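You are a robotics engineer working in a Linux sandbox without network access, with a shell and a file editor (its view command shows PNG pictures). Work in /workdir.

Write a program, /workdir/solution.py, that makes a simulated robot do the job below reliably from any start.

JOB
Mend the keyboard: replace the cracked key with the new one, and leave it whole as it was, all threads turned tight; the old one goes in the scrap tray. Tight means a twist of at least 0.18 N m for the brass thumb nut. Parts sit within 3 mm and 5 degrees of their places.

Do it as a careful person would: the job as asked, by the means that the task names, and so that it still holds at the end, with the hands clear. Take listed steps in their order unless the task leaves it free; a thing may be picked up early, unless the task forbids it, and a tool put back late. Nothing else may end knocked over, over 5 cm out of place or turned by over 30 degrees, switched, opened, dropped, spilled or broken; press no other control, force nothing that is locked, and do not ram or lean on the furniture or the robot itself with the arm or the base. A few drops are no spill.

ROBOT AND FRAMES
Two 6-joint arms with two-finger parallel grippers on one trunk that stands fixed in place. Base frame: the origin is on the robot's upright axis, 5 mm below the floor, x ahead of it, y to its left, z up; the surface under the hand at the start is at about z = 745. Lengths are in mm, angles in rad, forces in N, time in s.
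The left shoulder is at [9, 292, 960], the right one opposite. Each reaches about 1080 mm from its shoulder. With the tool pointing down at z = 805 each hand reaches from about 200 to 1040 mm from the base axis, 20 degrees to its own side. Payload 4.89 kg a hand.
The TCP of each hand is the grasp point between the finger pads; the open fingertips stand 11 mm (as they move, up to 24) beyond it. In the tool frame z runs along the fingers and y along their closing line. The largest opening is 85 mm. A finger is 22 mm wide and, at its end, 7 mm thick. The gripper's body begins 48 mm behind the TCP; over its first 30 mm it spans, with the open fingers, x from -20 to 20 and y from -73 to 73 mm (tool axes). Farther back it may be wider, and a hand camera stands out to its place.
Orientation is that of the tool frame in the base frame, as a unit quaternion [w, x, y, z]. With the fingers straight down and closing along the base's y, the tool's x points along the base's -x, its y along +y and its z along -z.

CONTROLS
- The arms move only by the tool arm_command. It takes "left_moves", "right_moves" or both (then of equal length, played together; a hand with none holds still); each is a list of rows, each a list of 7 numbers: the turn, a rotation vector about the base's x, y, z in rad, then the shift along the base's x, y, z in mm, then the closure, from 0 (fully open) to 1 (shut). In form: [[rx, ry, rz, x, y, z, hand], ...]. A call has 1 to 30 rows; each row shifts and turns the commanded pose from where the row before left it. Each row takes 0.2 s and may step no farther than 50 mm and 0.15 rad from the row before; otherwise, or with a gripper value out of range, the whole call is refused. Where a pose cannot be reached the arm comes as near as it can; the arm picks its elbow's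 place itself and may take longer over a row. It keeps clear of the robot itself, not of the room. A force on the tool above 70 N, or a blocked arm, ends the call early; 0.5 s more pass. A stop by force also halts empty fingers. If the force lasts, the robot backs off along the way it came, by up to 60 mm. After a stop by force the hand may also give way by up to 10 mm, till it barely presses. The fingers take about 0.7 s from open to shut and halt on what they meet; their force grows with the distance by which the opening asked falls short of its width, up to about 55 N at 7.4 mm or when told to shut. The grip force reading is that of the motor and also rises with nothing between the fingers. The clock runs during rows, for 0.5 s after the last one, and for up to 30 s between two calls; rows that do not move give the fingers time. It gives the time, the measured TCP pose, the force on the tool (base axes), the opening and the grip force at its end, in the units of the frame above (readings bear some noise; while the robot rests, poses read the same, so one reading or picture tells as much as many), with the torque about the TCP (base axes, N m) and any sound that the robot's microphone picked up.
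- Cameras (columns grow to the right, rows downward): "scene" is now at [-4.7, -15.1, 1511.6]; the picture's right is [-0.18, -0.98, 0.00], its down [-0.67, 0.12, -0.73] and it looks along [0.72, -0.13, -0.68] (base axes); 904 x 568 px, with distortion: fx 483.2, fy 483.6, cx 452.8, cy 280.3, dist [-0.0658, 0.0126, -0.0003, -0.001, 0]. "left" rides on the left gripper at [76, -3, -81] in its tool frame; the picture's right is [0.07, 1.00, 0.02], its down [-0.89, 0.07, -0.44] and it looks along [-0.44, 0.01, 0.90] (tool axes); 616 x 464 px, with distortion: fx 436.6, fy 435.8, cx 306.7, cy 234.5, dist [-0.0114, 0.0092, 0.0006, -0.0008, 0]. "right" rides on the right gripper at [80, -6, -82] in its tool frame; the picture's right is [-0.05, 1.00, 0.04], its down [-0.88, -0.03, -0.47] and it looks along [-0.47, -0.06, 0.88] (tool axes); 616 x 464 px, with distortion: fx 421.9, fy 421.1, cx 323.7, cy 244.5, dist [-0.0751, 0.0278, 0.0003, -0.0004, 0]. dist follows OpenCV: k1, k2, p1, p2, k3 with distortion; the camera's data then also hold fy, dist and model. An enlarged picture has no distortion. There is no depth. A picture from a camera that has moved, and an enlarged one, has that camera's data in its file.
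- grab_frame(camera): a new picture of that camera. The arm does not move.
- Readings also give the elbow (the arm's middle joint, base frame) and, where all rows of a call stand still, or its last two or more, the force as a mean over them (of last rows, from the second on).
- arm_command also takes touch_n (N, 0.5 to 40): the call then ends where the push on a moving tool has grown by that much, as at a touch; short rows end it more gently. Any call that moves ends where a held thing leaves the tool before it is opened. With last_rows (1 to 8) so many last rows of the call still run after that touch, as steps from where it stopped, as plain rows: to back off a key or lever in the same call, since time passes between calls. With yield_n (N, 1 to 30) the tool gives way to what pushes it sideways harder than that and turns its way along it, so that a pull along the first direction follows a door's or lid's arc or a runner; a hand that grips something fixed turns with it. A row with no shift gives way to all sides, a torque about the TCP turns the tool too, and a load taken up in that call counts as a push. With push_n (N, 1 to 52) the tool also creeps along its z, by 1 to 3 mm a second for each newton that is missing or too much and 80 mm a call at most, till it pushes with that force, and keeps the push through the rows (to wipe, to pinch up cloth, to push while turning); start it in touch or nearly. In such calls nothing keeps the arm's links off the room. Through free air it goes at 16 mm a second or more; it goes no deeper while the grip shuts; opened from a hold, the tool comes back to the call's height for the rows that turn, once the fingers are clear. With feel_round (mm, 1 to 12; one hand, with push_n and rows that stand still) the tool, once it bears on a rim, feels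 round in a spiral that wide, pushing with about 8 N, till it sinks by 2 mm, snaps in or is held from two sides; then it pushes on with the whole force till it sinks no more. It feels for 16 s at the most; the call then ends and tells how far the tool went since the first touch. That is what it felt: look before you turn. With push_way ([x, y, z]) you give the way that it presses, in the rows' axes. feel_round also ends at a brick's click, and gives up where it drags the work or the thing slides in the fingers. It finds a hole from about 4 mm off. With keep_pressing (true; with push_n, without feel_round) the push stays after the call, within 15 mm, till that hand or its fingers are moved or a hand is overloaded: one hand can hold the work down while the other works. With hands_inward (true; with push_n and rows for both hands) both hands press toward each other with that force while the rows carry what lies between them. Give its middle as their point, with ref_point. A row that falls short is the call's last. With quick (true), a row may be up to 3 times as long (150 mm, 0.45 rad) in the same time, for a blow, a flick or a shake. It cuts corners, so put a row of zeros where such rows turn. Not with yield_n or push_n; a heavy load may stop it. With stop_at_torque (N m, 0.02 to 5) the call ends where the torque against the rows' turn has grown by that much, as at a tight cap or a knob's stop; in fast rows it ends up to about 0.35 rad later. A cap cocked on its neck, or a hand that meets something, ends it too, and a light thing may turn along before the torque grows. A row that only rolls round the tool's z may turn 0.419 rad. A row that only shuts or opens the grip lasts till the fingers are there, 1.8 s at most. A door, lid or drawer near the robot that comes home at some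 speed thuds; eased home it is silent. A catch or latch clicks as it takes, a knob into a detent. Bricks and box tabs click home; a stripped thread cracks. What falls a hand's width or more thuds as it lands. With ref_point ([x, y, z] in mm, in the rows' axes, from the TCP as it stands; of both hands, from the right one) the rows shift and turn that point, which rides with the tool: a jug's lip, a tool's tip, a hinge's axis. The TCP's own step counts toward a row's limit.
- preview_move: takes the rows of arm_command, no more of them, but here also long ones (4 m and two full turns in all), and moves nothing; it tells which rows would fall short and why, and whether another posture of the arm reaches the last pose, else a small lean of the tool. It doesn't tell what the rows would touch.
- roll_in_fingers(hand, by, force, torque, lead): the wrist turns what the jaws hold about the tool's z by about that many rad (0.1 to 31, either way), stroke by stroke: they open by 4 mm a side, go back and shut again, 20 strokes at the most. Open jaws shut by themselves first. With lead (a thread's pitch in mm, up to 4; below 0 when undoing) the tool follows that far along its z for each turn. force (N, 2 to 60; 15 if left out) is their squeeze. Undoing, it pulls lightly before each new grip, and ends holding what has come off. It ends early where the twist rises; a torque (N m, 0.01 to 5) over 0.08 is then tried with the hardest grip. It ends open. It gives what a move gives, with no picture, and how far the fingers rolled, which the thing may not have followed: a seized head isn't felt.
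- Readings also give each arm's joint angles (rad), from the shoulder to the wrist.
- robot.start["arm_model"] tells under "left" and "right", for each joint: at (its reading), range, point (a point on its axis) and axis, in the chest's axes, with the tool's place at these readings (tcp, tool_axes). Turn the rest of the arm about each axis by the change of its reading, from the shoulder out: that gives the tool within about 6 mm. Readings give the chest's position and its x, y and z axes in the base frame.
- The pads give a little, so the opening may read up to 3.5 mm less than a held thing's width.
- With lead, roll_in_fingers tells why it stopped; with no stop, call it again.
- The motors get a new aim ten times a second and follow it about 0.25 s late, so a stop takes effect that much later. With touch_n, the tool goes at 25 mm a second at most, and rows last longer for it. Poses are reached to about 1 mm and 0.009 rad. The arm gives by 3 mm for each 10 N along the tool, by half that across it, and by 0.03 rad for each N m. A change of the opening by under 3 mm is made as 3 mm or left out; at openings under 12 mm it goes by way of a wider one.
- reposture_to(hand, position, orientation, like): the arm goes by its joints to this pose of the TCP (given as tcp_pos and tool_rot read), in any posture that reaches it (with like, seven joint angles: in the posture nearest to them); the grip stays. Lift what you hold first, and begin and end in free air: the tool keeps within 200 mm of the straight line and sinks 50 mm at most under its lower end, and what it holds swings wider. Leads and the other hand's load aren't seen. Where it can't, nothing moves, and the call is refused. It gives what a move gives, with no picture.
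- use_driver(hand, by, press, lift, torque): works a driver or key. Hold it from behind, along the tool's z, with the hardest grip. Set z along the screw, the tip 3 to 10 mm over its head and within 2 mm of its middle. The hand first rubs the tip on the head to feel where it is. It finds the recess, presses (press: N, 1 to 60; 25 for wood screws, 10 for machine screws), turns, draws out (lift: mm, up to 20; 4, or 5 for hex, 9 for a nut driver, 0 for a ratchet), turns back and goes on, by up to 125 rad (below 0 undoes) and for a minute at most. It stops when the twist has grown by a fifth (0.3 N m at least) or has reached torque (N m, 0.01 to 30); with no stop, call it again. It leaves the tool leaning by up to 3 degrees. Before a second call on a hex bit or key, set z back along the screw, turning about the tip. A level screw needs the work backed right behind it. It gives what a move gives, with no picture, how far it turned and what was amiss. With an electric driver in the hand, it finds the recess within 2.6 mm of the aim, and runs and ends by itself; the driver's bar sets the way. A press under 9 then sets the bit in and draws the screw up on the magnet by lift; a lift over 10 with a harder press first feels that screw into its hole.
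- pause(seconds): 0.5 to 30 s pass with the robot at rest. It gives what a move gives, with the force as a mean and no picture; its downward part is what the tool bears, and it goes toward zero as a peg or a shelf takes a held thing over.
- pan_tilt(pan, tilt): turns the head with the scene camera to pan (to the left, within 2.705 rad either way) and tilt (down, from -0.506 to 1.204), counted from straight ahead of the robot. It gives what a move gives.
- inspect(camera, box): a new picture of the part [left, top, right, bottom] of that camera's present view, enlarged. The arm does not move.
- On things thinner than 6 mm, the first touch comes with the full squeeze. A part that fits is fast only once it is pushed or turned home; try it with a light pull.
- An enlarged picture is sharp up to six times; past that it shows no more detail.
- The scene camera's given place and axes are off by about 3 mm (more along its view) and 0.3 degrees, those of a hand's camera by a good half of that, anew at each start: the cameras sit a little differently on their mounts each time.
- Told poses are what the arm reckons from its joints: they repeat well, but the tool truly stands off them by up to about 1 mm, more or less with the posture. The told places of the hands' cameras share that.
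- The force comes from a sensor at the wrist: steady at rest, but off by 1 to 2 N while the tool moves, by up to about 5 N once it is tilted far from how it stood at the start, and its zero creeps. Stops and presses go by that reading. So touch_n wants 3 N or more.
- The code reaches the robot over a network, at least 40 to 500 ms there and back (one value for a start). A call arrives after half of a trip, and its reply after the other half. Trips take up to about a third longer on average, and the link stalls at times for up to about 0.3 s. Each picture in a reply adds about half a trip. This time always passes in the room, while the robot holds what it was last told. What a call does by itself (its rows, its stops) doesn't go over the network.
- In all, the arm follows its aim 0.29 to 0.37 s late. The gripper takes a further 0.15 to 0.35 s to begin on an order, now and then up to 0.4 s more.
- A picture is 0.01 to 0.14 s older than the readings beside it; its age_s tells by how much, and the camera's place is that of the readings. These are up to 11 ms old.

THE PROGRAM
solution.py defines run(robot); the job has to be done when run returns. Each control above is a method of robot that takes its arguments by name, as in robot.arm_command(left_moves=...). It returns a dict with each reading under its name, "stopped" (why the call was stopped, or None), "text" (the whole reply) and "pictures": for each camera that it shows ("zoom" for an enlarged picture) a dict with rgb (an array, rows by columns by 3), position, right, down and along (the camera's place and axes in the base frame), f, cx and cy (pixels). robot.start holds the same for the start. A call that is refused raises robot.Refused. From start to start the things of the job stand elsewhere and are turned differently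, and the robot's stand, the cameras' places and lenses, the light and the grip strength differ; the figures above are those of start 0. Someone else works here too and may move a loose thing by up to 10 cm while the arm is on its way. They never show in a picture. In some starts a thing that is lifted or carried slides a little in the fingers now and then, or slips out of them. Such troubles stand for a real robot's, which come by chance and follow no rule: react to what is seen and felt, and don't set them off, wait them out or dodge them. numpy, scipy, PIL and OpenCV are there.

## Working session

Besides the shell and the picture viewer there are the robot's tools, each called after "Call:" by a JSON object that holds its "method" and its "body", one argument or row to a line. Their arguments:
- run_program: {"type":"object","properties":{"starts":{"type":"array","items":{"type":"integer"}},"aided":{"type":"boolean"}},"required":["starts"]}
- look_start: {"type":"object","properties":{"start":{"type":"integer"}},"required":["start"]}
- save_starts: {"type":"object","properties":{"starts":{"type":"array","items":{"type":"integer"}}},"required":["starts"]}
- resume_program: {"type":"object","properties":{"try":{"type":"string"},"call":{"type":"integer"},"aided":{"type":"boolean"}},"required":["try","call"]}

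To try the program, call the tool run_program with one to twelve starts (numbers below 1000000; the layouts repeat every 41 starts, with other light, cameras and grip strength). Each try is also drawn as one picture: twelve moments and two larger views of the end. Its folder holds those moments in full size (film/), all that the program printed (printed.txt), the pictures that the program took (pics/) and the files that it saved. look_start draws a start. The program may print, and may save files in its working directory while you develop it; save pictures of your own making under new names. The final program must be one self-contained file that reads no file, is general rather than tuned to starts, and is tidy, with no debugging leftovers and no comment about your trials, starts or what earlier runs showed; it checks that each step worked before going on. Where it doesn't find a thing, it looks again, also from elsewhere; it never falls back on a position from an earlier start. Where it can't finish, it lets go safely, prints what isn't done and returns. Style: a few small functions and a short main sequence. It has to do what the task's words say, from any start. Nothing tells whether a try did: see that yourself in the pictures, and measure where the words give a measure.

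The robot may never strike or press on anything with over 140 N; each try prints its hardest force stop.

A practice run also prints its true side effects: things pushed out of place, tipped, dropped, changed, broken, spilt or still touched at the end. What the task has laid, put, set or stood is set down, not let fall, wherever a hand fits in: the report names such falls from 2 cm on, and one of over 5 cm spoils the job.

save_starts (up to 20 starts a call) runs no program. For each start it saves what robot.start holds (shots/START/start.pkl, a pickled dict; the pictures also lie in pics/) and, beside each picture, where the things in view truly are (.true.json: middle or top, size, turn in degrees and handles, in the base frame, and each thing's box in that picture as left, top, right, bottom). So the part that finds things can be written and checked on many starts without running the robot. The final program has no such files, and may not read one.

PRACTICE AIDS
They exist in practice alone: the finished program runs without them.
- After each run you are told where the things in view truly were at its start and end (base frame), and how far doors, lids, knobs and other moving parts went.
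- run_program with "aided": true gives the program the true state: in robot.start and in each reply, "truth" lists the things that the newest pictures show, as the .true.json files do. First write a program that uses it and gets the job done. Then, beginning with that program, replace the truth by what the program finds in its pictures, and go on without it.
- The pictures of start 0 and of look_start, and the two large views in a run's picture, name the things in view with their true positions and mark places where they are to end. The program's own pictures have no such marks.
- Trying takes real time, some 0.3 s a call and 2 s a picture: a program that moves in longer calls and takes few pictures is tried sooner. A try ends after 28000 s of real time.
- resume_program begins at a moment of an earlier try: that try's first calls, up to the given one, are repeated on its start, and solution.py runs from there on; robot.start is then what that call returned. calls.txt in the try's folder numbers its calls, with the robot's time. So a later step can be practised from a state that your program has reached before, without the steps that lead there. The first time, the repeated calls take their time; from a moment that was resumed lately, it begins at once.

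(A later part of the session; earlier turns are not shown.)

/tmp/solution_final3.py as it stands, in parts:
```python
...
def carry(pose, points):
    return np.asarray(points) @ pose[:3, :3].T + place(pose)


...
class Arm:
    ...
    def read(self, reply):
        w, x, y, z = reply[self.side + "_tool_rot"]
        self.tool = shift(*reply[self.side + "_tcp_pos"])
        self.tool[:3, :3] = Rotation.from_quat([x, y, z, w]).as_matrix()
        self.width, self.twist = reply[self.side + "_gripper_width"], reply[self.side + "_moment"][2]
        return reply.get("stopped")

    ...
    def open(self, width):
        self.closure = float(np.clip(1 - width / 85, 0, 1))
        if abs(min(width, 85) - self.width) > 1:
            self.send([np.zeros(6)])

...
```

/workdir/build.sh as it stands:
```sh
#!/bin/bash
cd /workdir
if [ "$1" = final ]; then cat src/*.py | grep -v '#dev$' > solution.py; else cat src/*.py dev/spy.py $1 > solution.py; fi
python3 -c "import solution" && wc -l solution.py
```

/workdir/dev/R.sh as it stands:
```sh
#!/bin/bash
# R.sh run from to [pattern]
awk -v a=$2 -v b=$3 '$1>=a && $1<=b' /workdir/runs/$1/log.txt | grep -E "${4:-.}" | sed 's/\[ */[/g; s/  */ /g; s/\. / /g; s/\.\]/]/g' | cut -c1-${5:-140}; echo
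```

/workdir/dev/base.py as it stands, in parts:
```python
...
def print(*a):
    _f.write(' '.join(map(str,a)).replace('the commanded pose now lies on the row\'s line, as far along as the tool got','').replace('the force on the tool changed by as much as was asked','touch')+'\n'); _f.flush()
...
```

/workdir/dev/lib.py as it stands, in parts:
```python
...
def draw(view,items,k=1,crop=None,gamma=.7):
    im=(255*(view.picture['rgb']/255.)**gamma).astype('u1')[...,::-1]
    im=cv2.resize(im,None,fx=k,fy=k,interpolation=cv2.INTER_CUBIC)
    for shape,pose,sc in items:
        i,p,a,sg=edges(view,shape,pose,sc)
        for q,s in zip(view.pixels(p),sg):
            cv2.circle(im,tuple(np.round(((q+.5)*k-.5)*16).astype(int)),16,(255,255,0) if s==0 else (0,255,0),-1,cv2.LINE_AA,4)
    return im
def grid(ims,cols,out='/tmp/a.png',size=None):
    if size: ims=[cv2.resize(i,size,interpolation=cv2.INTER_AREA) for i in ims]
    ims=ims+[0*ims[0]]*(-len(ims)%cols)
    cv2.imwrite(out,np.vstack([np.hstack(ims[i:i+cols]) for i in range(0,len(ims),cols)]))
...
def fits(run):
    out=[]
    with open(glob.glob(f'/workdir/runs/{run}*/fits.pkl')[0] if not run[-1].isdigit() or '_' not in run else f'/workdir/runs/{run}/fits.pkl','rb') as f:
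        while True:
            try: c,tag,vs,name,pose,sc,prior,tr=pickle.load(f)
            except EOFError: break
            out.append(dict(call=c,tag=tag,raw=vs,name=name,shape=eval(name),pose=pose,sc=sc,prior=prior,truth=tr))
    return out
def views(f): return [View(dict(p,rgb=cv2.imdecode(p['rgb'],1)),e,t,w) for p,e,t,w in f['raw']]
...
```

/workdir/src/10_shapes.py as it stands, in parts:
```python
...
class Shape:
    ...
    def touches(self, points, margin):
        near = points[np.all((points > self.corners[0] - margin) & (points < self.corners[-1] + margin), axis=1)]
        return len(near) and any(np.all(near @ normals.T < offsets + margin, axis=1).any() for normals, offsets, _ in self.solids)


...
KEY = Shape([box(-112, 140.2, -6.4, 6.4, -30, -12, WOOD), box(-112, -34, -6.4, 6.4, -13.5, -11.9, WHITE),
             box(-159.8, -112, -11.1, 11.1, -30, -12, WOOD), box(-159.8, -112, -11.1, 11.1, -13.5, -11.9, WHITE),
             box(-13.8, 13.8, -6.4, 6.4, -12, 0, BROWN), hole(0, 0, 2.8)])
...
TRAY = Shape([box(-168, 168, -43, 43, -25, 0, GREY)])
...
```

View /workdir/runs/049_start39/film.png

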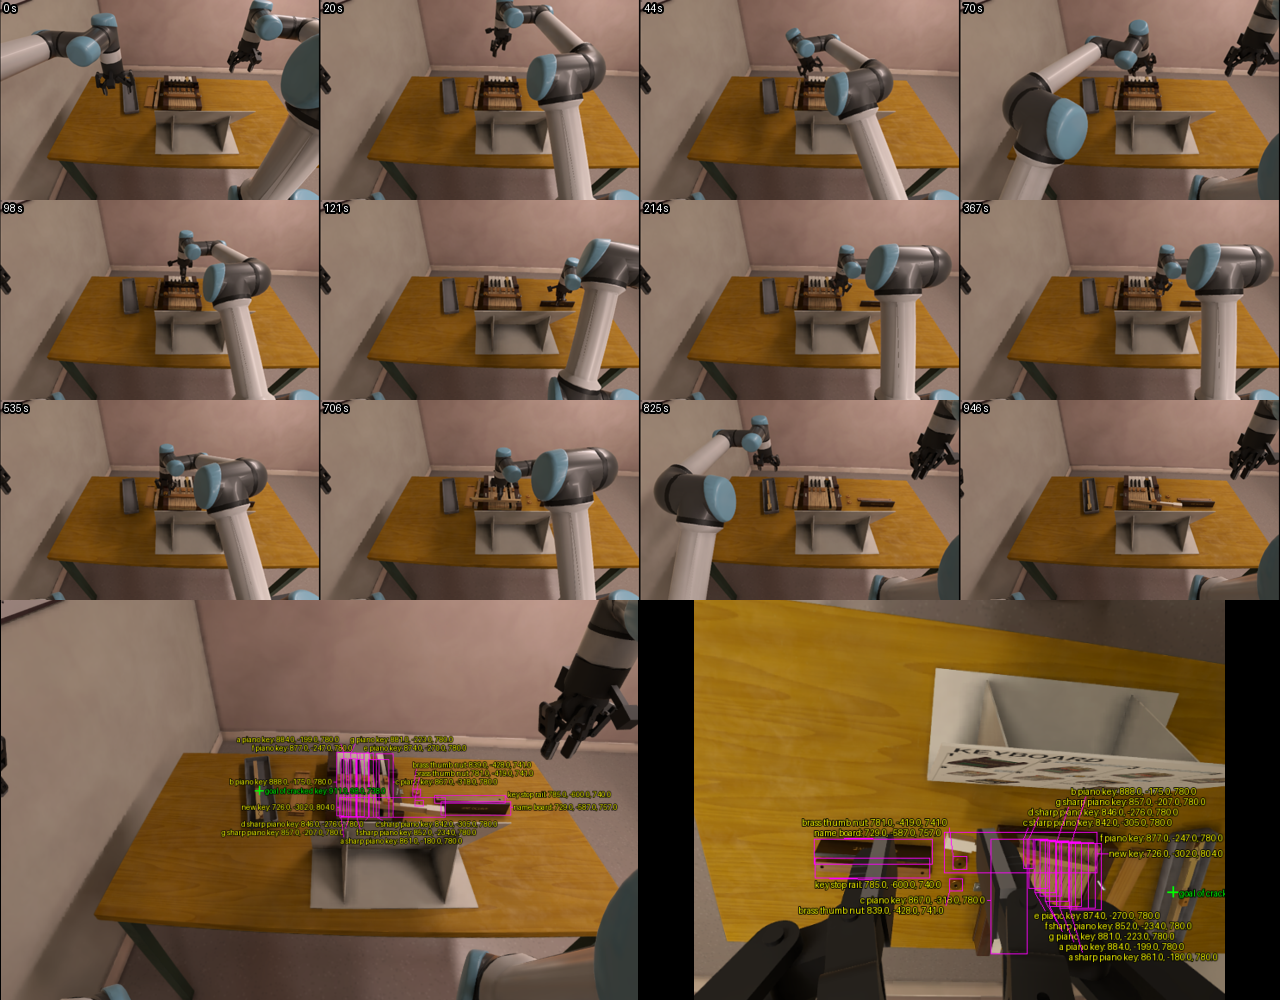

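```bash
cd /workdir; ls runs/049_start39 runs/049_start39/film; ls runs/049_start39/pics | grep png | tail -22 | tr '\n' ' '; sed -n '150,209p' runs/049_start39/calls.txt | awk '{printf "%s:%s:%s ", $1,$2,substr($4,1,3)} NF>4{print $0}'; cat dev/sheet.py
```

```text
runs/049_start39:
calls.txt
film
film.png
pics
printed.txt
solution.py

runs/049_start39/film:
00_0s.png
01_20s.png
02_44s.png
03_70s.png
04_98s.png
05_121s.png
06_214s.png
07_367s.png
08_535s.png
09_706s.png
10_825s.png
11_946s.png
169_zoom.png 171_zoom.png 173_zoom.png 176_zoom.png 178_zoom.png 180_zoom.png 181_zoom.png 183_zoom.png 185_zoom.png 187_zoom.png 190_zoom.png 193_zoom.png 195_zoom.png 197_zoom.png 198_zoom.png 201_zoom.png 203_zoom.png 205_zoom.png 208_zoom.png 209_zoom.png 240_zoom.png 241_zoom.png 150:796.9:ins 151:797.2:ins 152:802.7:arm 153:802.9:ins 154:807.2:arm 155:807.4:ins 156:811.7:arm 157:811.9:ins 158:819.6:arm 159:820.7:arm 160:820.8:ins 161:825.2:arm 162:825.3:ins 163:829.7:arm 164:829.8:ins 165:835.1:arm 166:835.3:ins 167:835.6:ins 168:844.8:arm 169:847.0:arm 170:847.2:ins 171:851.6:arm 172:851.8:ins 173:856.1:arm 174:856.2:ins 175:865.9:arm 176:868.4:arm 177:868.6:ins 178:868.8:ins 179:875.6:arm 180:877.7:arm 181:883.1:arm 182:889.9:arm 183:892.0:arm 184:894.0:arm 185:897.2:arm 186:902.4:arm 187:904.5:arm 188:906.3:arm 189:909.3:arm 190:912.6:arm 191:918.4:arm 192:919.4:arm 193:920.5:arm 194:921.8:arm 195:923.0:arm 196:924.2:arm 197:925.2:arm 198:926.5:arm 199:927.5:arm 200:928.5:arm 201:929.6:arm 202:930.6:arm 203:931.6:arm 204:935.4:arm 205:937.3:arm 206:939.1:arm 207:939.2:ins 208:939.5:ins 209:946.3:arm import sys,glob,os
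from PIL import Image,ImageDraw
r,a,b=sys.argv[1],int(sys.argv[2]),int(sys.argv[3])
cols=int(sys.argv[4]) if len(sys.argv)>4 else 6
fs=[f for f in sorted(glob.glob(r+'/pics/*.png')) if a<=int(os.path.basename(f)[:3])<=b]
w=1680//cols;h=w*3//4
out=Image.new('RGB',(cols*w,h*((len(fs)+cols-1)//cols)))
for i,f in enumerate(fs):
    im=Image.open(f).convert('RGB'); im.thumbnail((w,h)); ImageDraw.Draw(im).text((3,3),os.path.basename(f)[:3],fill=(0,255,255)); out.paste(im,(i%cols*w,i//cols*h))
out.save('/tmp/a.png'); print(len(fs))
```

```bash
cd /workdir && python3 dev/sheet.py runs/049_start39 180 241 5; ./build.sh
```

```text
17
1236 solution.py
```

View /tmp/a.png

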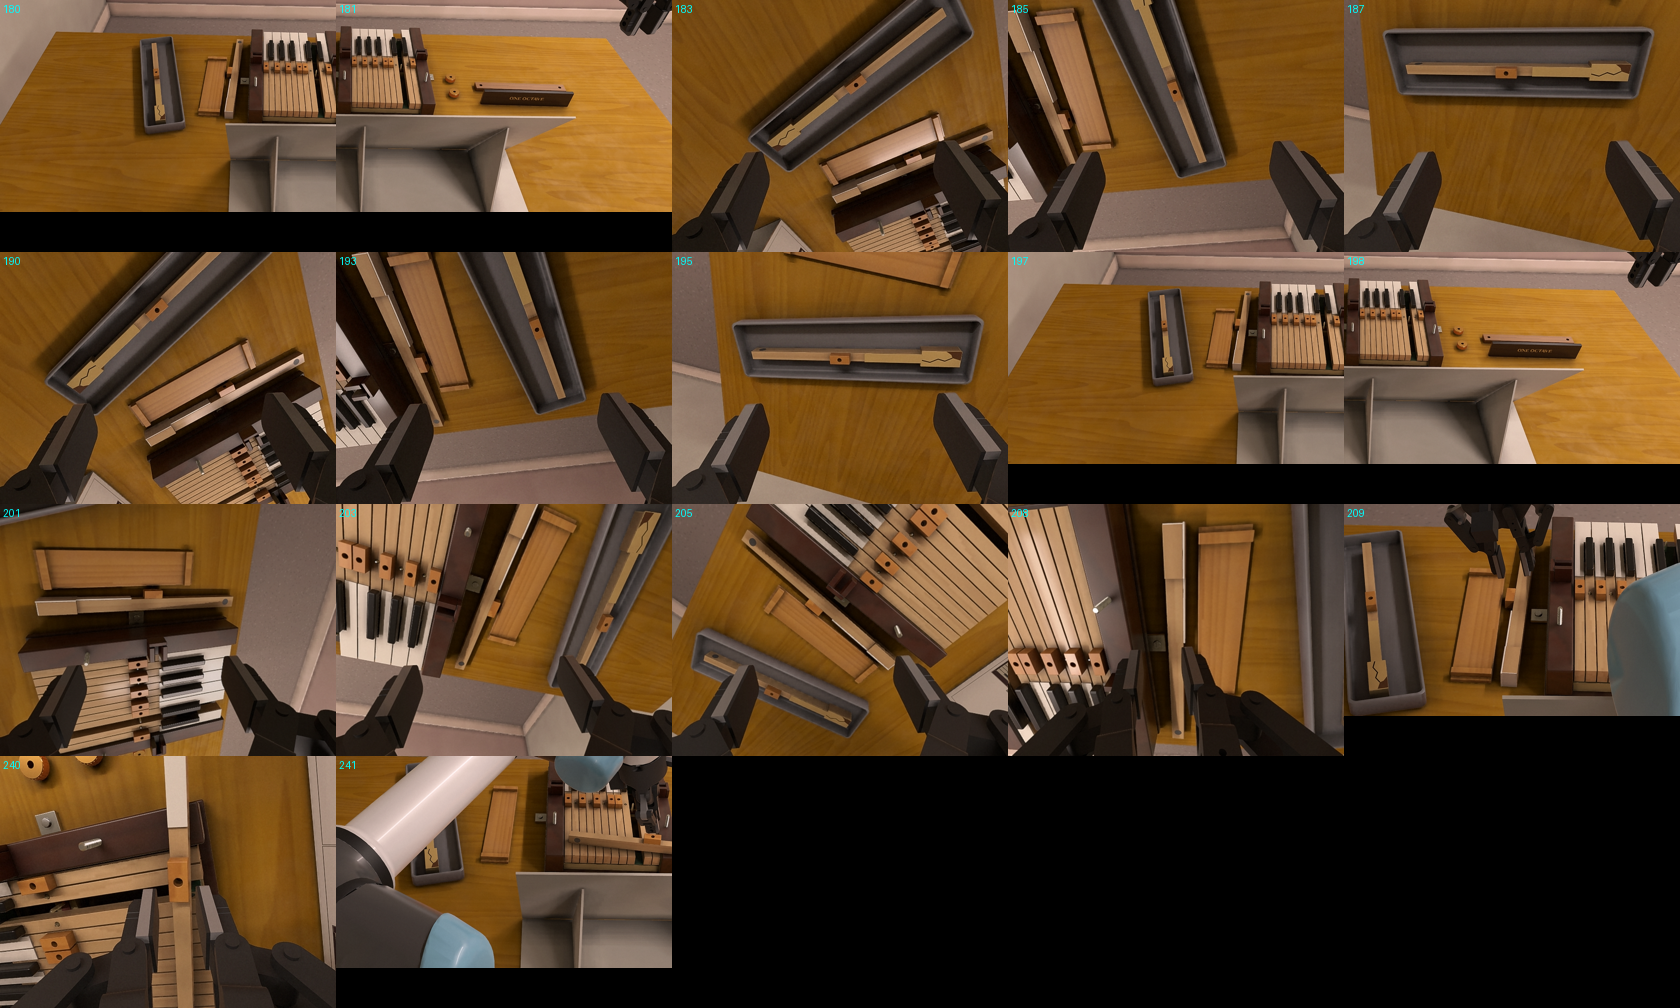

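Call:
{"method": "run_program", "body": {
  "starts": [39,605,40,634],
  "aided": true
}}

```text
start 39: the program ran to its end; ended at 977 s after 190 calls; force stops 0; side effects: none; picture: runs/050_start39/film.png
truly, at the start (base frame, mm): c piano key middle [867.0, -318.0, 780.0], turned 82.0 degrees; c sharp piano key middle [842.0, -305.0, 780.0], turned 82.0 degrees; new key middle [918.0, -88.0, 743.0], turned -11.0 degrees; d sharp piano key middle [846.0, -276.0, 780.0], turned 82.0 degrees; e piano key middle [874.0, -270.0, 780.0], turned 82.0 degrees; f piano key middle [877.0, -247.0, 780.0], turned 82.0 degrees; f sharp piano key middle [852.0, -234.0, 780.0], turned 82.0 degrees; g piano key middle [881.0, -223.0, 780.0], turned 82.0 degrees; g sharp piano key middle [857.0, -207.0, 780.0], turned 82.0 degrees; a piano key middle [884.0, -199.0, 780.0], turned 82.0 degrees; a sharp piano key middle [861.0, -180.0, 780.0], turned 82.0 degrees; b piano key middle [888.0, -175.0, 780.0], turned 82.0 degrees; key stop rail middle [800.0, -235.0, 795.0], turned 82.0 degrees; name board middle [896.0, -249.0, 812.0], turned 82.0 degrees; brass thumb nut middle [785.0, -337.0, 808.0], turned 82.0 degrees; brass thumb nut middle [815.0, -133.0, 808.0], turned 82.0 degrees
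truly, at the end (base frame, mm): c piano key middle [867.0, -318.0, 780.0], turned 82.0 degrees; c sharp piano key middle [842.0, -305.0, 780.0], turned 82.0 degrees; new key middle [726.0, -303.0, 804.0], turned -18.0 degrees; d sharp piano key middle [846.0, -276.0, 780.0], turned 82.0 degrees; e piano key middle [874.0, -270.0, 780.0], turned 82.0 degrees; f piano key middle [877.0, -247.0, 780.0], turned 82.0 degrees; f sharp piano key middle [852.0, -234.0, 780.0], turned 82.0 degrees; g piano key middle [881.0, -223.0, 780.0], turned 82.0 degrees; g sharp piano key middle [857.0, -207.0, 780.0], turned 82.0 degrees; a piano key middle [884.0, -199.0, 780.0], turned 82.0 degrees; a sharp piano key middle [861.0, -180.0, 780.0], turned 82.0 degrees; b piano key middle [888.0, -175.0, 780.0], turned 82.0 degrees; key stop rail middle [784.0, -599.0, 740.0], turned 82.0 degrees; name board middle [728.0, -587.0, 757.0], turned 81.0 degrees; brass thumb nut middle [783.0, -420.0, 741.0], turned 81.0 degrees; brass thumb nut middle [839.0, -428.0, 741.0], turned -146.0 degrees
Mishap: the left arm's way was blocked.
Mishap: the left arm's way was blocked.
Mishap: the left arm's way was blocked.
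Mishap: the left arm's way was blocked.
Mishap: the left arm's way was blocked.
Mishap: the left arm's way was blocked.
Mishap: the left arm's way was blocked.
Mishap: the left arm's way was blocked.
Mishap: the left arm's way was blocked.
Mishap: the left arm's way was blocked.
Mishap: the left arm's way was blocked.
Stopped: the left arm's way was blocked. Not done: put on the new key, put on the stop rail, put on the thumb nut, put on the thumb nut, put on the name board

start 605: the program ran to its end; ended at 2432 s after 681 calls; force stops 1, the hardest at 70 N; side effects: none; picture: runs/050_start605/film.png
truly, at the start (base frame, mm): c piano key middle [910.0, -73.0, 795.0], turned 96.0 degrees; c sharp piano key middle [882.0, -65.0, 795.0], turned 96.0 degrees; new key middle [828.0, 150.0, 765.0], turned -83.0 degrees; d sharp piano key middle [879.0, -36.0, 795.0], turned 96.0 degrees; e piano key middle [905.0, -23.0, 795.0], turned 96.0 degrees; f piano key middle [903.0, 1.0, 795.0], turned 96.0 degrees; f sharp piano key middle [875.0, 7.0, 795.0], turned 96.0 degrees; g piano key middle [900.0, 26.0, 795.0], turned 96.0 degrees; g sharp piano key middle [872.0, 36.0, 795.0], turned 96.0 degrees; a piano key middle [898.0, 50.0, 795.0], turned 96.0 degrees; a sharp piano key middle [869.0, 64.0, 795.0], turned 96.0 degrees; b piano key middle [895.0, 75.0, 795.0], turned 96.0 degrees; key stop rail middle [823.0, -6.0, 811.0], turned 96.0 degrees; name board middle [922.0, 3.0, 828.0], turned 96.0 degrees; brass thumb nut middle [834.0, -111.0, 824.0], turned 96.0 degrees; brass thumb nut middle [813.0, 98.0, 824.0], turned 96.0 degrees
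truly, at the end (base frame, mm): c piano key middle [910.0, -72.0, 795.0], turned 96.0 degrees; c sharp piano key middle [882.0, -66.0, 795.0], turned 96.0 degrees; new key middle [908.0, -48.0, 795.0], turned 96.0 degrees; d sharp piano key middle [879.0, -36.0, 795.0], turned 96.0 degrees; e piano key middle [905.0, -23.0, 795.0], turned 96.0 degrees; f piano key middle [903.0, 1.0, 795.0], turned 96.0 degrees; f sharp piano key middle [874.0, 8.0, 795.0], turned 95.0 degrees; g piano key middle [900.0, 26.0, 795.0], turned 96.0 degrees; g sharp piano key middle [872.0, 36.0, 795.0], turned 96.0 degrees; a piano key middle [898.0, 50.0, 795.0], turned 96.0 degrees; a sharp piano key middle [869.0, 64.0, 795.0], turned 96.0 degrees; b piano key middle [895.0, 75.0, 795.0], turned 96.0 degrees; key stop rail middle [824.0, -7.0, 811.0], turned 96.0 degrees; name board middle [861.0, -5.0, 812.0], turned 96.0 degrees; brass thumb nut middle [834.0, -111.0, 824.0], turned 141.0 degrees; brass thumb nut middle [813.0, 98.0, 824.0], turned -68.0 degrees
Mishap: something is in the way of the cracked key.
Mishap: the scrap tray is not where it was.
Mishap: the fingers missed the cracked key.
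Mishap: the cracked key is not where it was.
Mishap: the scrap tray is not where it was.
The thumb nut bore a twist of 0.39 N m.
The thumb nut bore a twist of 0.40 N m.
Mishap: the name board slipped out of the fingers.
Mishap: the fingers missed the name board.
Mishap: the name board or its place is out of reach.
Mishap: the name board or its place is out of reach.
Mishap: the name board or its place is out of reach.
Mishap: the name board or its place is out of reach.
Mishap: the name board or its place is out of reach.
Mishap: the name board or its place is out of reach.
Mishap: the name board or its place is out of reach.
Mishap: the name board or its place is out of reach.
Mishap: the name board or its place is out of reach.
Stopped: the name board or its place is out of reach. Not done: put on the name board

start 40: the program ran to its end; ended at 1579 s after 338 calls; force stops 0; side effects: none; picture: runs/050_start40/film.png
truly, at the start (base frame, mm): c piano key middle [811.0, -36.0, 788.0], turned 100.0 degrees; c sharp piano key middle [782.0, -31.0, 789.0], turned 100.0 degrees; new key middle [759.0, 238.0, 763.0], turned 82.0 degrees; d sharp piano key middle [777.0, -1.0, 789.0], turned 100.0 degrees; e piano key middle [802.0, 14.0, 788.0], turned 100.0 degrees; f piano key middle [798.0, 39.0, 788.0], turned 100.0 degrees; f sharp piano key middle [769.0, 42.0, 789.0], turned 100.0 degrees; g piano key middle [793.0, 63.0, 788.0], turned 100.0 degrees; g sharp piano key middle [763.0, 71.0, 789.0], turned 100.0 degrees; a piano key middle [788.0, 88.0, 788.0], turned 100.0 degrees; a sharp piano key middle [758.0, 99.0, 789.0], turned 100.0 degrees; b piano key middle [784.0, 113.0, 788.0], turned 100.0 degrees; key stop rail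 middle [717.0, 24.0, 804.0], turned 100.0 degrees; name board middle [817.0, 42.0, 822.0], turned 100.0 degrees; brass thumb nut middle [737.0, -82.0, 818.0], turned 100.0 degrees; brass thumb nut middle [698.0, 130.0, 818.0], turned 100.0 degrees
truly, at the end (base frame, mm): c piano key middle [811.0, -36.0, 788.0], turned 100.0 degrees; c sharp piano key middle [782.0, -31.0, 789.0], turned 100.0 degrees; new key middle [806.0, -11.0, 788.0], turned 101.0 degrees; d sharp piano key middle [777.0, -1.0, 789.0], turned 100.0 degrees; e piano key middle [802.0, 14.0, 788.0], turned 100.0 degrees; f piano key middle [798.0, 39.0, 788.0], turned 100.0 degrees; f sharp piano key middle [769.0, 42.0, 789.0], turned 100.0 degrees; g piano key middle [793.0, 63.0, 788.0], turned 100.0 degrees; g sharp piano key middle [763.0, 71.0, 789.0], turned 100.0 degrees; a piano key middle [788.0, 88.0, 788.0], turned 100.0 degrees; a sharp piano key middle [758.0, 99.0, 789.0], turned 100.0 degrees; b piano key middle [784.0, 113.0, 788.0], turned 100.0 degrees; key stop rail middle [718.0, 23.0, 804.0], turned 100.0 degrees; name board middle [817.0, 42.0, 822.0], turned 100.0 degrees; brass thumb nut middle [737.0, -82.0, 818.0], turned -91.0 degrees; brass thumb nut middle [698.0, 130.0, 818.0], turned 80.0 degrees
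The thumb nut bore a twist of 0.42 N m.
The thumb nut bore a twist of 0.38 N m.
The keyboard is mended.

start 634: the program ran to its end; ended at 1421 s after 320 calls; force stops 0; side effects: none; picture: runs/050_start634/film.png
truly, at the start (base frame, mm): c piano key middle [874.0, -188.0, 785.0], turned 92.0 degrees; c sharp piano key middle [847.0, -180.0, 786.0], turned 92.0 degrees; new key middle [738.0, 70.0, 767.0], turned 89.0 degrees; d sharp piano key middle [846.0, -151.0, 786.0], turned 92.0 degrees; e piano key middle [872.0, -141.0, 785.0], turned 92.0 degrees; f piano key middle [871.0, -117.0, 785.0], turned 92.0 degrees; f sharp piano key middle [845.0, -110.0, 786.0], turned 92.0 degrees; g piano key middle [870.0, -94.0, 785.0], turned 92.0 degrees; g sharp piano key middle [844.0, -83.0, 786.0], turned 92.0 degrees; a piano key middle [869.0, -70.0, 785.0], turned 92.0 degrees; a sharp piano key middle [843.0, -56.0, 786.0], turned 92.0 degrees; b piano key middle [869.0, -47.0, 785.0], turned 92.0 degrees; key stop rail middle [795.0, -120.0, 800.0], turned 92.0 degrees; name board middle [889.0, -117.0, 817.0], turned 92.0 degrees; brass thumb nut middle [798.0, -221.0, 813.0], turned 92.0 degrees; brass thumb nut middle [791.0, -19.0, 813.0], turned 92.0 degrees
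truly, at the end (base frame, mm): c piano key middle [874.0, -188.0, 785.0], turned 92.0 degrees; c sharp piano key middle [847.0, -180.0, 786.0], turned 92.0 degrees; new key middle [873.0, -165.0, 785.0], turned 92.0 degrees; d sharp piano key middle [846.0, -151.0, 786.0], turned 92.0 degrees; e piano key middle [872.0, -141.0, 785.0], turned 92.0 degrees; f piano key middle [871.0, -117.0, 785.0], turned 92.0 degrees; f sharp piano key middle [845.0, -110.0, 786.0], turned 92.0 degrees; g piano key middle [870.0, -94.0, 785.0], turned 92.0 degrees; g sharp piano key middle [844.0, -83.0, 786.0], turned 92.0 degrees; a piano key middle [869.0, -70.0, 785.0], turned 92.0 degrees; a sharp piano key middle [843.0, -56.0, 786.0], turned 92.0 degrees; b piano key middle [869.0, -47.0, 785.0], turned 92.0 degrees; key stop rail middle [796.0, -120.0, 800.0], turned 92.0 degrees; name board middle [890.0, -117.0, 817.0], turned 92.0 degrees; brass thumb nut middle [798.0, -221.0, 813.0], turned -64.0 degrees; brass thumb nut middle [791.0, -19.0, 813.0], turned -82.0 degrees
The thumb nut bore a twist of 0.39 N m.
The thumb nut bore a twist of 0.33 N m.
The keyboard is mended.
```

```bash
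cd /workdir && dev/R.sh 050_start39 98 150 "bring|spotted|confirm|TROUBLE" 170; dev/R.sh 050_start39 151 176 "" 230
```

```text
 100 757 spotted scrap tray 3 face 0 [347 -60 -34.6] 1.801 0.75 no truth
 100 757 == bring cracked key right lean [0 -0 0] at [14.5 -0 13.1] to [36 46.3 24.7]
 105 769 confirm 2 cracked key 0.670 moved [0 0 -0.6 -0.1 0 -0.1] no truth
 116 795 confirm 2 cracked key 0.530 moved [4.1 4.5 2.7 1 -1 1.2] no truth
 116 795 == bring cracked key left lean [0 -0.1 0 ] at [-18.1 0 14.4] to [357.2 -68.2 -26.5]
 121 808 confirm 2 cracked key 0.500 moved [0 -0 -2.8 1.5 1.4 -1.1] no truth
 131 830 confirm 2 scrap tray 0.530 moved [0 -0 3.7 0.4 0 -0 ] no truth
 137 844 confirm 2 cracked key 0.620 moved [2.1 16.4 3.3 -0.2 -1.4 -3.7] no truth
 144 860 spotted scrap tray 3 face 0 [346.9 -59.8 -34.6] 1.801 0.80 no truth
 147 866 spotted new key 1 face 1 [156.5 -80 -39.9] -1.627 0.28 0.38 0.34 ERR [-23.8 -0 4.9] tilt 90
 147 866 spotted new key 1 face 0 [-405.3 -31.6 -27.5] -3.109 0.29 0.22 0.20 ERR [554.8 -80.7 8.6] tilt 90

 151 882 travel right [854.7 -102.3 957.7] lift 0 miss [-0.9 -0.7 -2.3 -0.5 -0.4 -0.2] None
 153 886 travel right [898.5 -120.9 961.6] lift 0 miss [-2.6 -2.8 2.6 0.2 -0.8 0.8] None
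 154 886 spotted new key 3 face 1 [156.6 -103.7 -44.8] -1.626 0.11 0.51 0.40 ERR [-0.3 1.7 0.4] tilt 90
 154 886 == bring new key right lean [0.6 0.4 -0 ] at [-80 0 11.9] to [171.1 338.5 256.8]
 155 896 travel right [849.1 -75.7 869.4] lift 0 miss [-2.2 1.9 1.4 0.4 0.4 -0.6] None
 158 898 look [0 0 -2.6 0.6 -0.8 0.1] [-0.6 0.1 0 ]
 158 898 confirm 2 new key 0.480 moved [0 -0 -0.3 0.3 -0.6 -0 ] ERR [-0.1 1.1 0.4] tilt 90
 160 907 lower 1.100 [-0.2 0.6 0.4] 26.900
 161 909 grip new key 21.100 18.513
 164 923 travel right [430.4 -69.2 1060.4] lift 100 miss [-0.5 3.2 -3.2 0.6 0.1 0.6] None
 171 944 travel right [429.9 -469.9 1200 ] lift 0 miss [4 0 2 0.3 -0.2 -0.3] None
 173 951 travel left [920.8 -663.9 870.6] lift 60 miss [-259 -275.6 -401.2 -214.9 327.1 95.7] None
 173 951 !! TROUBLE the left arm's way was blocked
 174 952 travel left [863.8 -655.6 870.6] lift 0 miss [-259.2 -278.4 -401 -158.2 317.8 95.1] None
 174 952 !! TROUBLE the left arm's way was blocked
 175 953 travel left [751.1 -259.9 870.6] lift 0 miss [-243.6 -250 -362 -41.8 -69.4 86.7] None
 175 953 !! TROUBLE the left arm's way was blocked
 176 954 travel left [751.1 -259.9 870.6] lift 0 miss [-221.6 -224 -323.9 -38.7 -61.2 76.5] None
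 176 954 !! TROUBLE the left arm's way was blocked
```

```bash
cd /workdir && dev/R.sh 050_start605 125 700 "bring|spotted|TROUBLE|STOP|confirm . scrap" 170
```

```text
 135 826 spotted scrap tray 1 face 0 [353.1 -69.9 -36.8] 1.335 0.61 no truth
 135 826 spotted scrap tray 1 face 0 [-267.3 9.7 -32.4] 0.000 0.34 no truth
 142 842 spotted scrap tray 3 face 0 [355.4 -70.6 -35 ] -1.811 0.83 no truth
 142 842 == bring cracked key right lean [-0.1 -0 0 ] at [18.1 -0 14.2] to [-36.9 47.4 25.3]
 157 878 == bring cracked key left lean [0 0 -0] at [14.5 -0 12.8] to [365.6 -62.3 -26.6]
 169 907 confirm 2 scrap tray 0.350 moved [-0 -0 4.8 -1.7 -1.8 -0.4] no truth
 182 935 spotted scrap tray 3 face 0 [301.3 -59 -39.3] -1.597 0.17 no truth
 185 940 spotted scrap tray 1 face 0 [352.9 -69.5 -36.6] -1.807 0.63 no truth
 185 940 spotted scrap tray 1 face 0 [-267.4 9.6 -32.7] -3.140 0.36 no truth
 191 954 spotted scrap tray 3 face 0 [306.1 -96.7 -34.5] -1.504 0.14 no truth
 199 974 spotted scrap tray 3 face 0 [-309.4 -24 -34.7] -3.138 0.29 no truth
 205 990 spotted scrap tray 3 face 0 [-313.8 -21.7 -31.7] 3.141 0.26 no truth
 212 1007 spotted scrap tray 3 face 0 [132.8 -42.8 20.9] -1.562 0.30 no truth
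 219 1029 spotted scrap tray 3 face 0 [131.7 -69.9 12.6] -1.551 0.27 no truth
 225 1048 spotted scrap tray 3 face 0 [131.6 -67.3 -11.7] -1.570 0.36 no truth
 225 1048 == bring cracked key left lean [-0.1 -0 0 ] at [14.5 -0 12.8] to [124.2 -56.8 -2.8]
 236 1079 confirm 2 scrap tray 0.210 moved [-0 0 0.4 -3.1 0.5 0.2] no truth
 236 1079 confirm 1 scrap tray 0.440 moved [-0 0 10 -0 1.4 -0 ] no truth
 238 1083 !! TROUBLE something is in the way of the cracked key
 251 1110 spotted scrap tray 3 face 0 [130.4 -136.9 -1.3] -1.569 0.36 no truth
 251 1110 == bring cracked key left lean [0.2 -0.3 0 ] at [-17.2 0 15 ] to [136.6 -147.4 8.6]
 263 1136 confirm 2 scrap tray 0.040 moved [-0 -0 -1.5 1.3 -0.1 0.2] no truth
 263 1136 confirm 1 scrap tray 0.000 moved [-0 -0 24.5 -0 -2.5 -0 ] no truth
 263 1136 !! TROUBLE the scrap tray is not where it was
 276 1162 spotted scrap tray 3 face 0 [89.5 -52.8 37.9] -1.594 0.36 no truth
 276 1162 == bring cracked key left lean [-0.1 0 0 ] at [14.5 -0 12.8] to [98.2 -42.7 46.3]
 288 1188 confirm 2 scrap tray 0.260 moved [0 -0 4.6 -4.7 -0.8 0.1] no truth
 288 1188 confirm 1 scrap tray 0.670 moved [-0 -0 46.1 0 0.8 -0.1] no truth
 301 1213 spotted scrap tray 3 face 0 [31.4 -48.8 26.2] -1.571 0.42 no truth
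 301 1213 == bring cracked key left lean [0 0 -0] at [14.5 -0 12.8] to [39.4 -38.6 35.1]
 313 1236 confirm 2 scrap tray 0.350 moved [-0 -0 -1.4 -3.6 -2.4 -0.1] no truth
 326 1262 spotted scrap tray 3 face 0 [-23.8 -97.9 14.1] -1.574 0.35 no truth
 326 1262 == bring cracked key right lean [-0 -0.2 0 ] at [18.1 -0 14.2] to [-31.2 -87.2 22.8]
 335 1287 !! TROUBLE the fingers missed the cracked key
 344 1309 spotted cracked key 3 face 0 [36.5 -35 28.1] 1.567 0.53 0.23 0.19 no truth
 344 1309 == bring cracked key right lean [-0 -0.2 0 ] at [18.1 -0 14.2] to [-31.2 -87.2 22.8]
 356 1362 confirm 2 scrap tray 0.220 moved [0 0 -11.3 2.1 1 -0.3] no truth
 356 1362 confirm 1 scrap tray 0.460 moved [0 0 -6 -0 1.1 -0.3] no truth
 362 1370 !! TROUBLE the cracked key is not where it was
 369 1386 spotted cracked key 3 face 0 [-40.1 -86.6 32.8] 1.576 0.46 0.16 0.16 no truth
 375 1431 spotted scrap tray 3 face 0 [0.8 -107.2 22.9] -1.575 0.36 no truth
 375 1431 == bring cracked key left lean [0 -0.3 0 ] at [17.2 -0 15 ] to [8.7 -96.6 31.3]
 388 1462 confirm 2 scrap tray 0.010 moved [0 0 13.3 0.4 1.4 0.1] no truth
 388 1462 confirm 1 scrap tray 0.010 moved [0 0 -5.3 0 1.7 -0.5] no truth
 388 1462 !! TROUBLE the scrap tray is not where it was
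 401 1489 spotted scrap tray 3 face 0 [14.9 -51.7 21.9] -1.560 0.33 no truth
 407 1510 spotted scrap tray 3 face 0 [14.3 -56.2 10.2] -1.576 0.33 no truth
 410 1518 spotted scrap tray 1 face 0 [352.9 -69.8 -36.7] -1.807 0.61 no truth
 410 1518 spotted scrap tray 1 face 0 [0.2 -3.3 0.5] -0.062 0.10 no truth
 416 1531 spotted scrap tray 3 face 0 [355.5 -70.7 -35.1] -1.811 0.81 no truth
 416 1531 == bring cracked key left lean [0 0 -0] at [14.5 -0 12.8] to [365.8 -62.4 -26.6]
 427 1557 confirm 2 scrap tray 0.350 moved [0 0 4.6 -1.5 -1.8 -0.5] no truth
 440 1585 spotted scrap tray 3 face 0 [355.2 -70.6 -35.2] -1.811 0.79 no truth
 443 1590 spotted new key 1 face 0 [155.3 -29.1 -28.6] -1.552 0.31 0.22 0.24 ERR [-0.1 -0.2 1 ] tilt 16
 443 1590 spotted new key 1 face 0 [-304.6 -13.3 -28.1] -0.088 0.19 0.13 0.17 ERR [-468.9 -34.7 1.4] tilt 16
 449 1608 spotted new key 3 face 0 [158.9 -28.2 -29.5] -1.553 0.62 0.18 0.22 ERR [-1 -0.3 0.5] tilt 16
 449 1608 == bring new key left lean [-0 -0 0] at [-0 0 10.7] to [36.9 47.4 25.3]
 463 1645 == bring new key right lean [0 -0.1 0 ] at [3.6 -0 12.1] to [-49.4 -69.2 0 ]
 482 1687 == bring stop rail right lean [-0 -0 0] at [0 -0 12.3] to [0 0 6.3]
 499 1727 == bring thumb nut right lean [0 -0 0] at [0 0 11.2] to [-105 0 21.1]
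 512 1758 STOP stopped in row 7 (right hand): it sank and bears again, or is held from two sides; the commanded pose is now the measured one
 568 2002 == bring thumb nut right lean [0 -0 0] at [0 0 11.2] to [103.3 47.4 8.5]
 583 2041 == bring thumb nut left lean [0 -0 0] at [0 0 11.2] to [105 0 21.1]
 625 2277 == bring name board right lean [0 0 -0] at [-0 0 -3] to [0 47.4 41.1]
 639 2316 == bring name board left lean [-0.6 -0.1 0 ] at [53.8 0 -0.7] to [0 -98.5 41.1]
 655 2348 STOP stopped in row 3 (left hand): the held thing left the tool; the commanded pose is now the measured one
 655 2348 !! TROUBLE the name board slipped out of the fingers
 663 2367 spotted name board 3 face 2 [-2.8 -52.2 10.2] 0.003 0.29 0.35 0.54 ERR [0.9 -1.2 1.2] tilt 75
 663 2367 == bring name board right lean [0.6 0.4 -0 ] at [-40 -0 13.9] to [22.8 332.7 260.2]
 671 2396 STOP stopped in row 1 (right hand): the force on the tool passed its limit at 70 N (the readings are from after the stop); the commanded pose is now the me
 671 2396 !! TROUBLE the fingers missed the name board
 680 2414 spotted name board 3 face 2 [-1 -35.9 6.2] -0.002 0.24 0.25 0.51 ERR [1.3 0.6 0.4] tilt 81
 680 2414 !! TROUBLE the name board or its place is out of reach
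 680 2414 !! TROUBLE the name board or its place is out of reach
 680 2414 !! TROUBLE the name board or its place is out of reach
 680 2414 !! TROUBLE the name board or its place is out of reach
 680 2414 !! TROUBLE the name board or its place is out of reach
 680 2414 !! TROUBLE the name board or its place is out of reach
 680 2414 !! TROUBLE the name board or its place is out of reach
 680 2414 !! TROUBLE the name board or its place is out of reach
 680 2414 !! TROUBLE the name board or its place is out of reach
```

```bash
cd /workdir && dev/R.sh 050_start605 640 680 "lower|grip|confirm|STOP|aligned" 150; cat dev/plan.py dev/respot.py; cat > /tmp/q.py <<'E'
exec(open('/workdir/dev/lib.py').read())
F=fits('050_start605'); ims=[]
tray=[f for f in F if f['call']==142][0]['pose']
for f in F:
    if f['call'] in (182,440) and f['tag']=='spot':
        key=[p for p in f['prior']['parts'] if p[0]=='cracked key'][0]
        m=carry(inv(key[2])@tray,[f['sc']*TRAY.corners.mean(0)])/f['sc']; print(f['call'],'tray middle in key frame',m,'inside key:',KEY.touches(m,0))
    if f['call'] in (663,680) and f['tag']=='spot':
        ims+=[draw(v,[(f['shape'],f['pose'],f['sc'])]) for v in views(f)]
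grid(ims,3,size=(560,420))
E
python3 /tmp/q.py; grep -h "spotted scrap tray 3" runs/0[345]*/log.txt | awk '{for(i=1;i<=NF;i++) if($i=="no") print $(i-1)}' | sort -n | tr '\n' ' ' | cut -c1-330
```

```text
 644 2328 confirm 2 name board 0.450 moved [0 -0 0.9 0.8 -0.3 0.7] ERR [0.9 -1.8 -0.8] tilt 0
 647 2336 lower 0.700 [-1.3 1 0.3] 16.500
 648 2337 grip name board 8.400 8.430
 652 2343 confirm 2 name board 0.340 moved [-1.2 -4.8 2.5 1.4 0.1 7.4] ERR [-0.2 -10 26.9] tilt 25
 655 2348 STOP stopped in row 3 (left hand): the held thing left the tool; the commanded pose is now the measured one
 668 2389 confirm 2 name board 0.350 moved [0 -0 -0.9 0.1 1.3 -1.1] ERR [1.1 0.1 0.1] tilt 75
 670 2395 lower 2.900 [1.2 1.7 -1.4] 54.900
 671 2396 STOP stopped in row 1 (right hand): the force on the tool passed its limit at 70 N (the readings are from after the stop); the commanded pos
 671 2396 grip name board 20.700 47.419

exec(open('/workdir/dev/lib.py').read())
class R:
    def __init__(s,n): s.start=start(n)
    def grab_frame(s,camera): return s.start
def bench(s,T=None,S=None):
    b=Bench(R(s)); b.keyboard,b.scale=tkb(s)
    if T is not None: b.keyboard,b.scale=T,S
    b.is_bare=lambda *a:True
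    return b
# respot.py run[:call] ... : run Bench.spot again on saved close views
exec(open('/workdir/dev/plan.py').read())
def respot(run,f):
    s=int(run.split("start")[1]); b=bench(s if s%41<20 else 0); F=fits(run) if not isinstance(f['prior'],dict) else None
    pr=f['prior']
    if F:
        b.keyboard=[x for x in F if x['tag']=='cal'][0]['pose']; b.scale=f['sc']; repair_steps(b)
        for p in b.parts: p.known=False
        part=b.parts[dict(NUT=2,BOARD=0,RAIL=3,KEY=5,TRAY=6)[f['name']]]; point=pr
    else:
        b.keyboard,b.scale=pr['kb'],f['sc']; repair_steps(b); point=pr['point']; part=b.parts[pr['index']]
        for p,(n,face,pose,known) in zip(b.parts,pr['parts']): p.lie_on(face); p.pose,p.known=pose,known
    return b,part,views(f),point
def spotted(b,part,vs,found,point):
    if not found: return print('nothing')
    q,face,pose=max(found,key=lambda f:f[0]); part.lie_on(face)
    print(part.name,'face',face,place(inv(b.keyboard)@pose).round(),'%.2f |'%heading(inv(b.keyboard)@pose),' '.join('%.2f'%max([0]+[f[0] for f in found if f[1]==k]) for k in range(len(part.faces))),error(part,pose),flush=True)
    IMS.extend(draw(v,[(part.shape,pose,b.scale)]) for v in vs)
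IMS=[]
if __name__=='__main__':
  for a in sys.argv[1:]:
    run,*call=a.split(':')
    for f in fits(run):
        if f['tag']=='spot' and len(f['raw'])>1 and (f['call']==int(call[0]) if call else f['name']!='TRAY'):
            b,part,vs,point=respot(run,f); _S['truth']=f['truth']; print(run,f['call'],end=' ')
            b.spot(part,vs,point,125)
  grid(IMS[:12],3,size=(520,390))
182 tray middle in key frame [[-10.69   6.09 -18.5 ]] inside key: True
440 tray middle in key frame [[-10.63   6.39 -18.86]] inside key: True
0.14 0.14 0.16 0.17 0.17 0.20 0.20 0.21 0.22 0.23 0.23 0.25 0.26 0.27 0.27 0.27 0.28 0.28 0.28 0.29 0.29 0.29 0.29 0.30 0.31 0.31 0.32 0.33 0.33 0.35 0.36 0.36 0.36 0.36 0.38 0.38 0.42 0.42 0.43 0.45 0.46 0.50 0.50 0.51 0.51 0.51 0.52 0.53 0.53 0.54 0.55 0.56 0.57 0.58 0.59 0.59 0.60 0.61 0.62 0.62 0.63 0.64 0.64 0.65 0.65 0.65 
```

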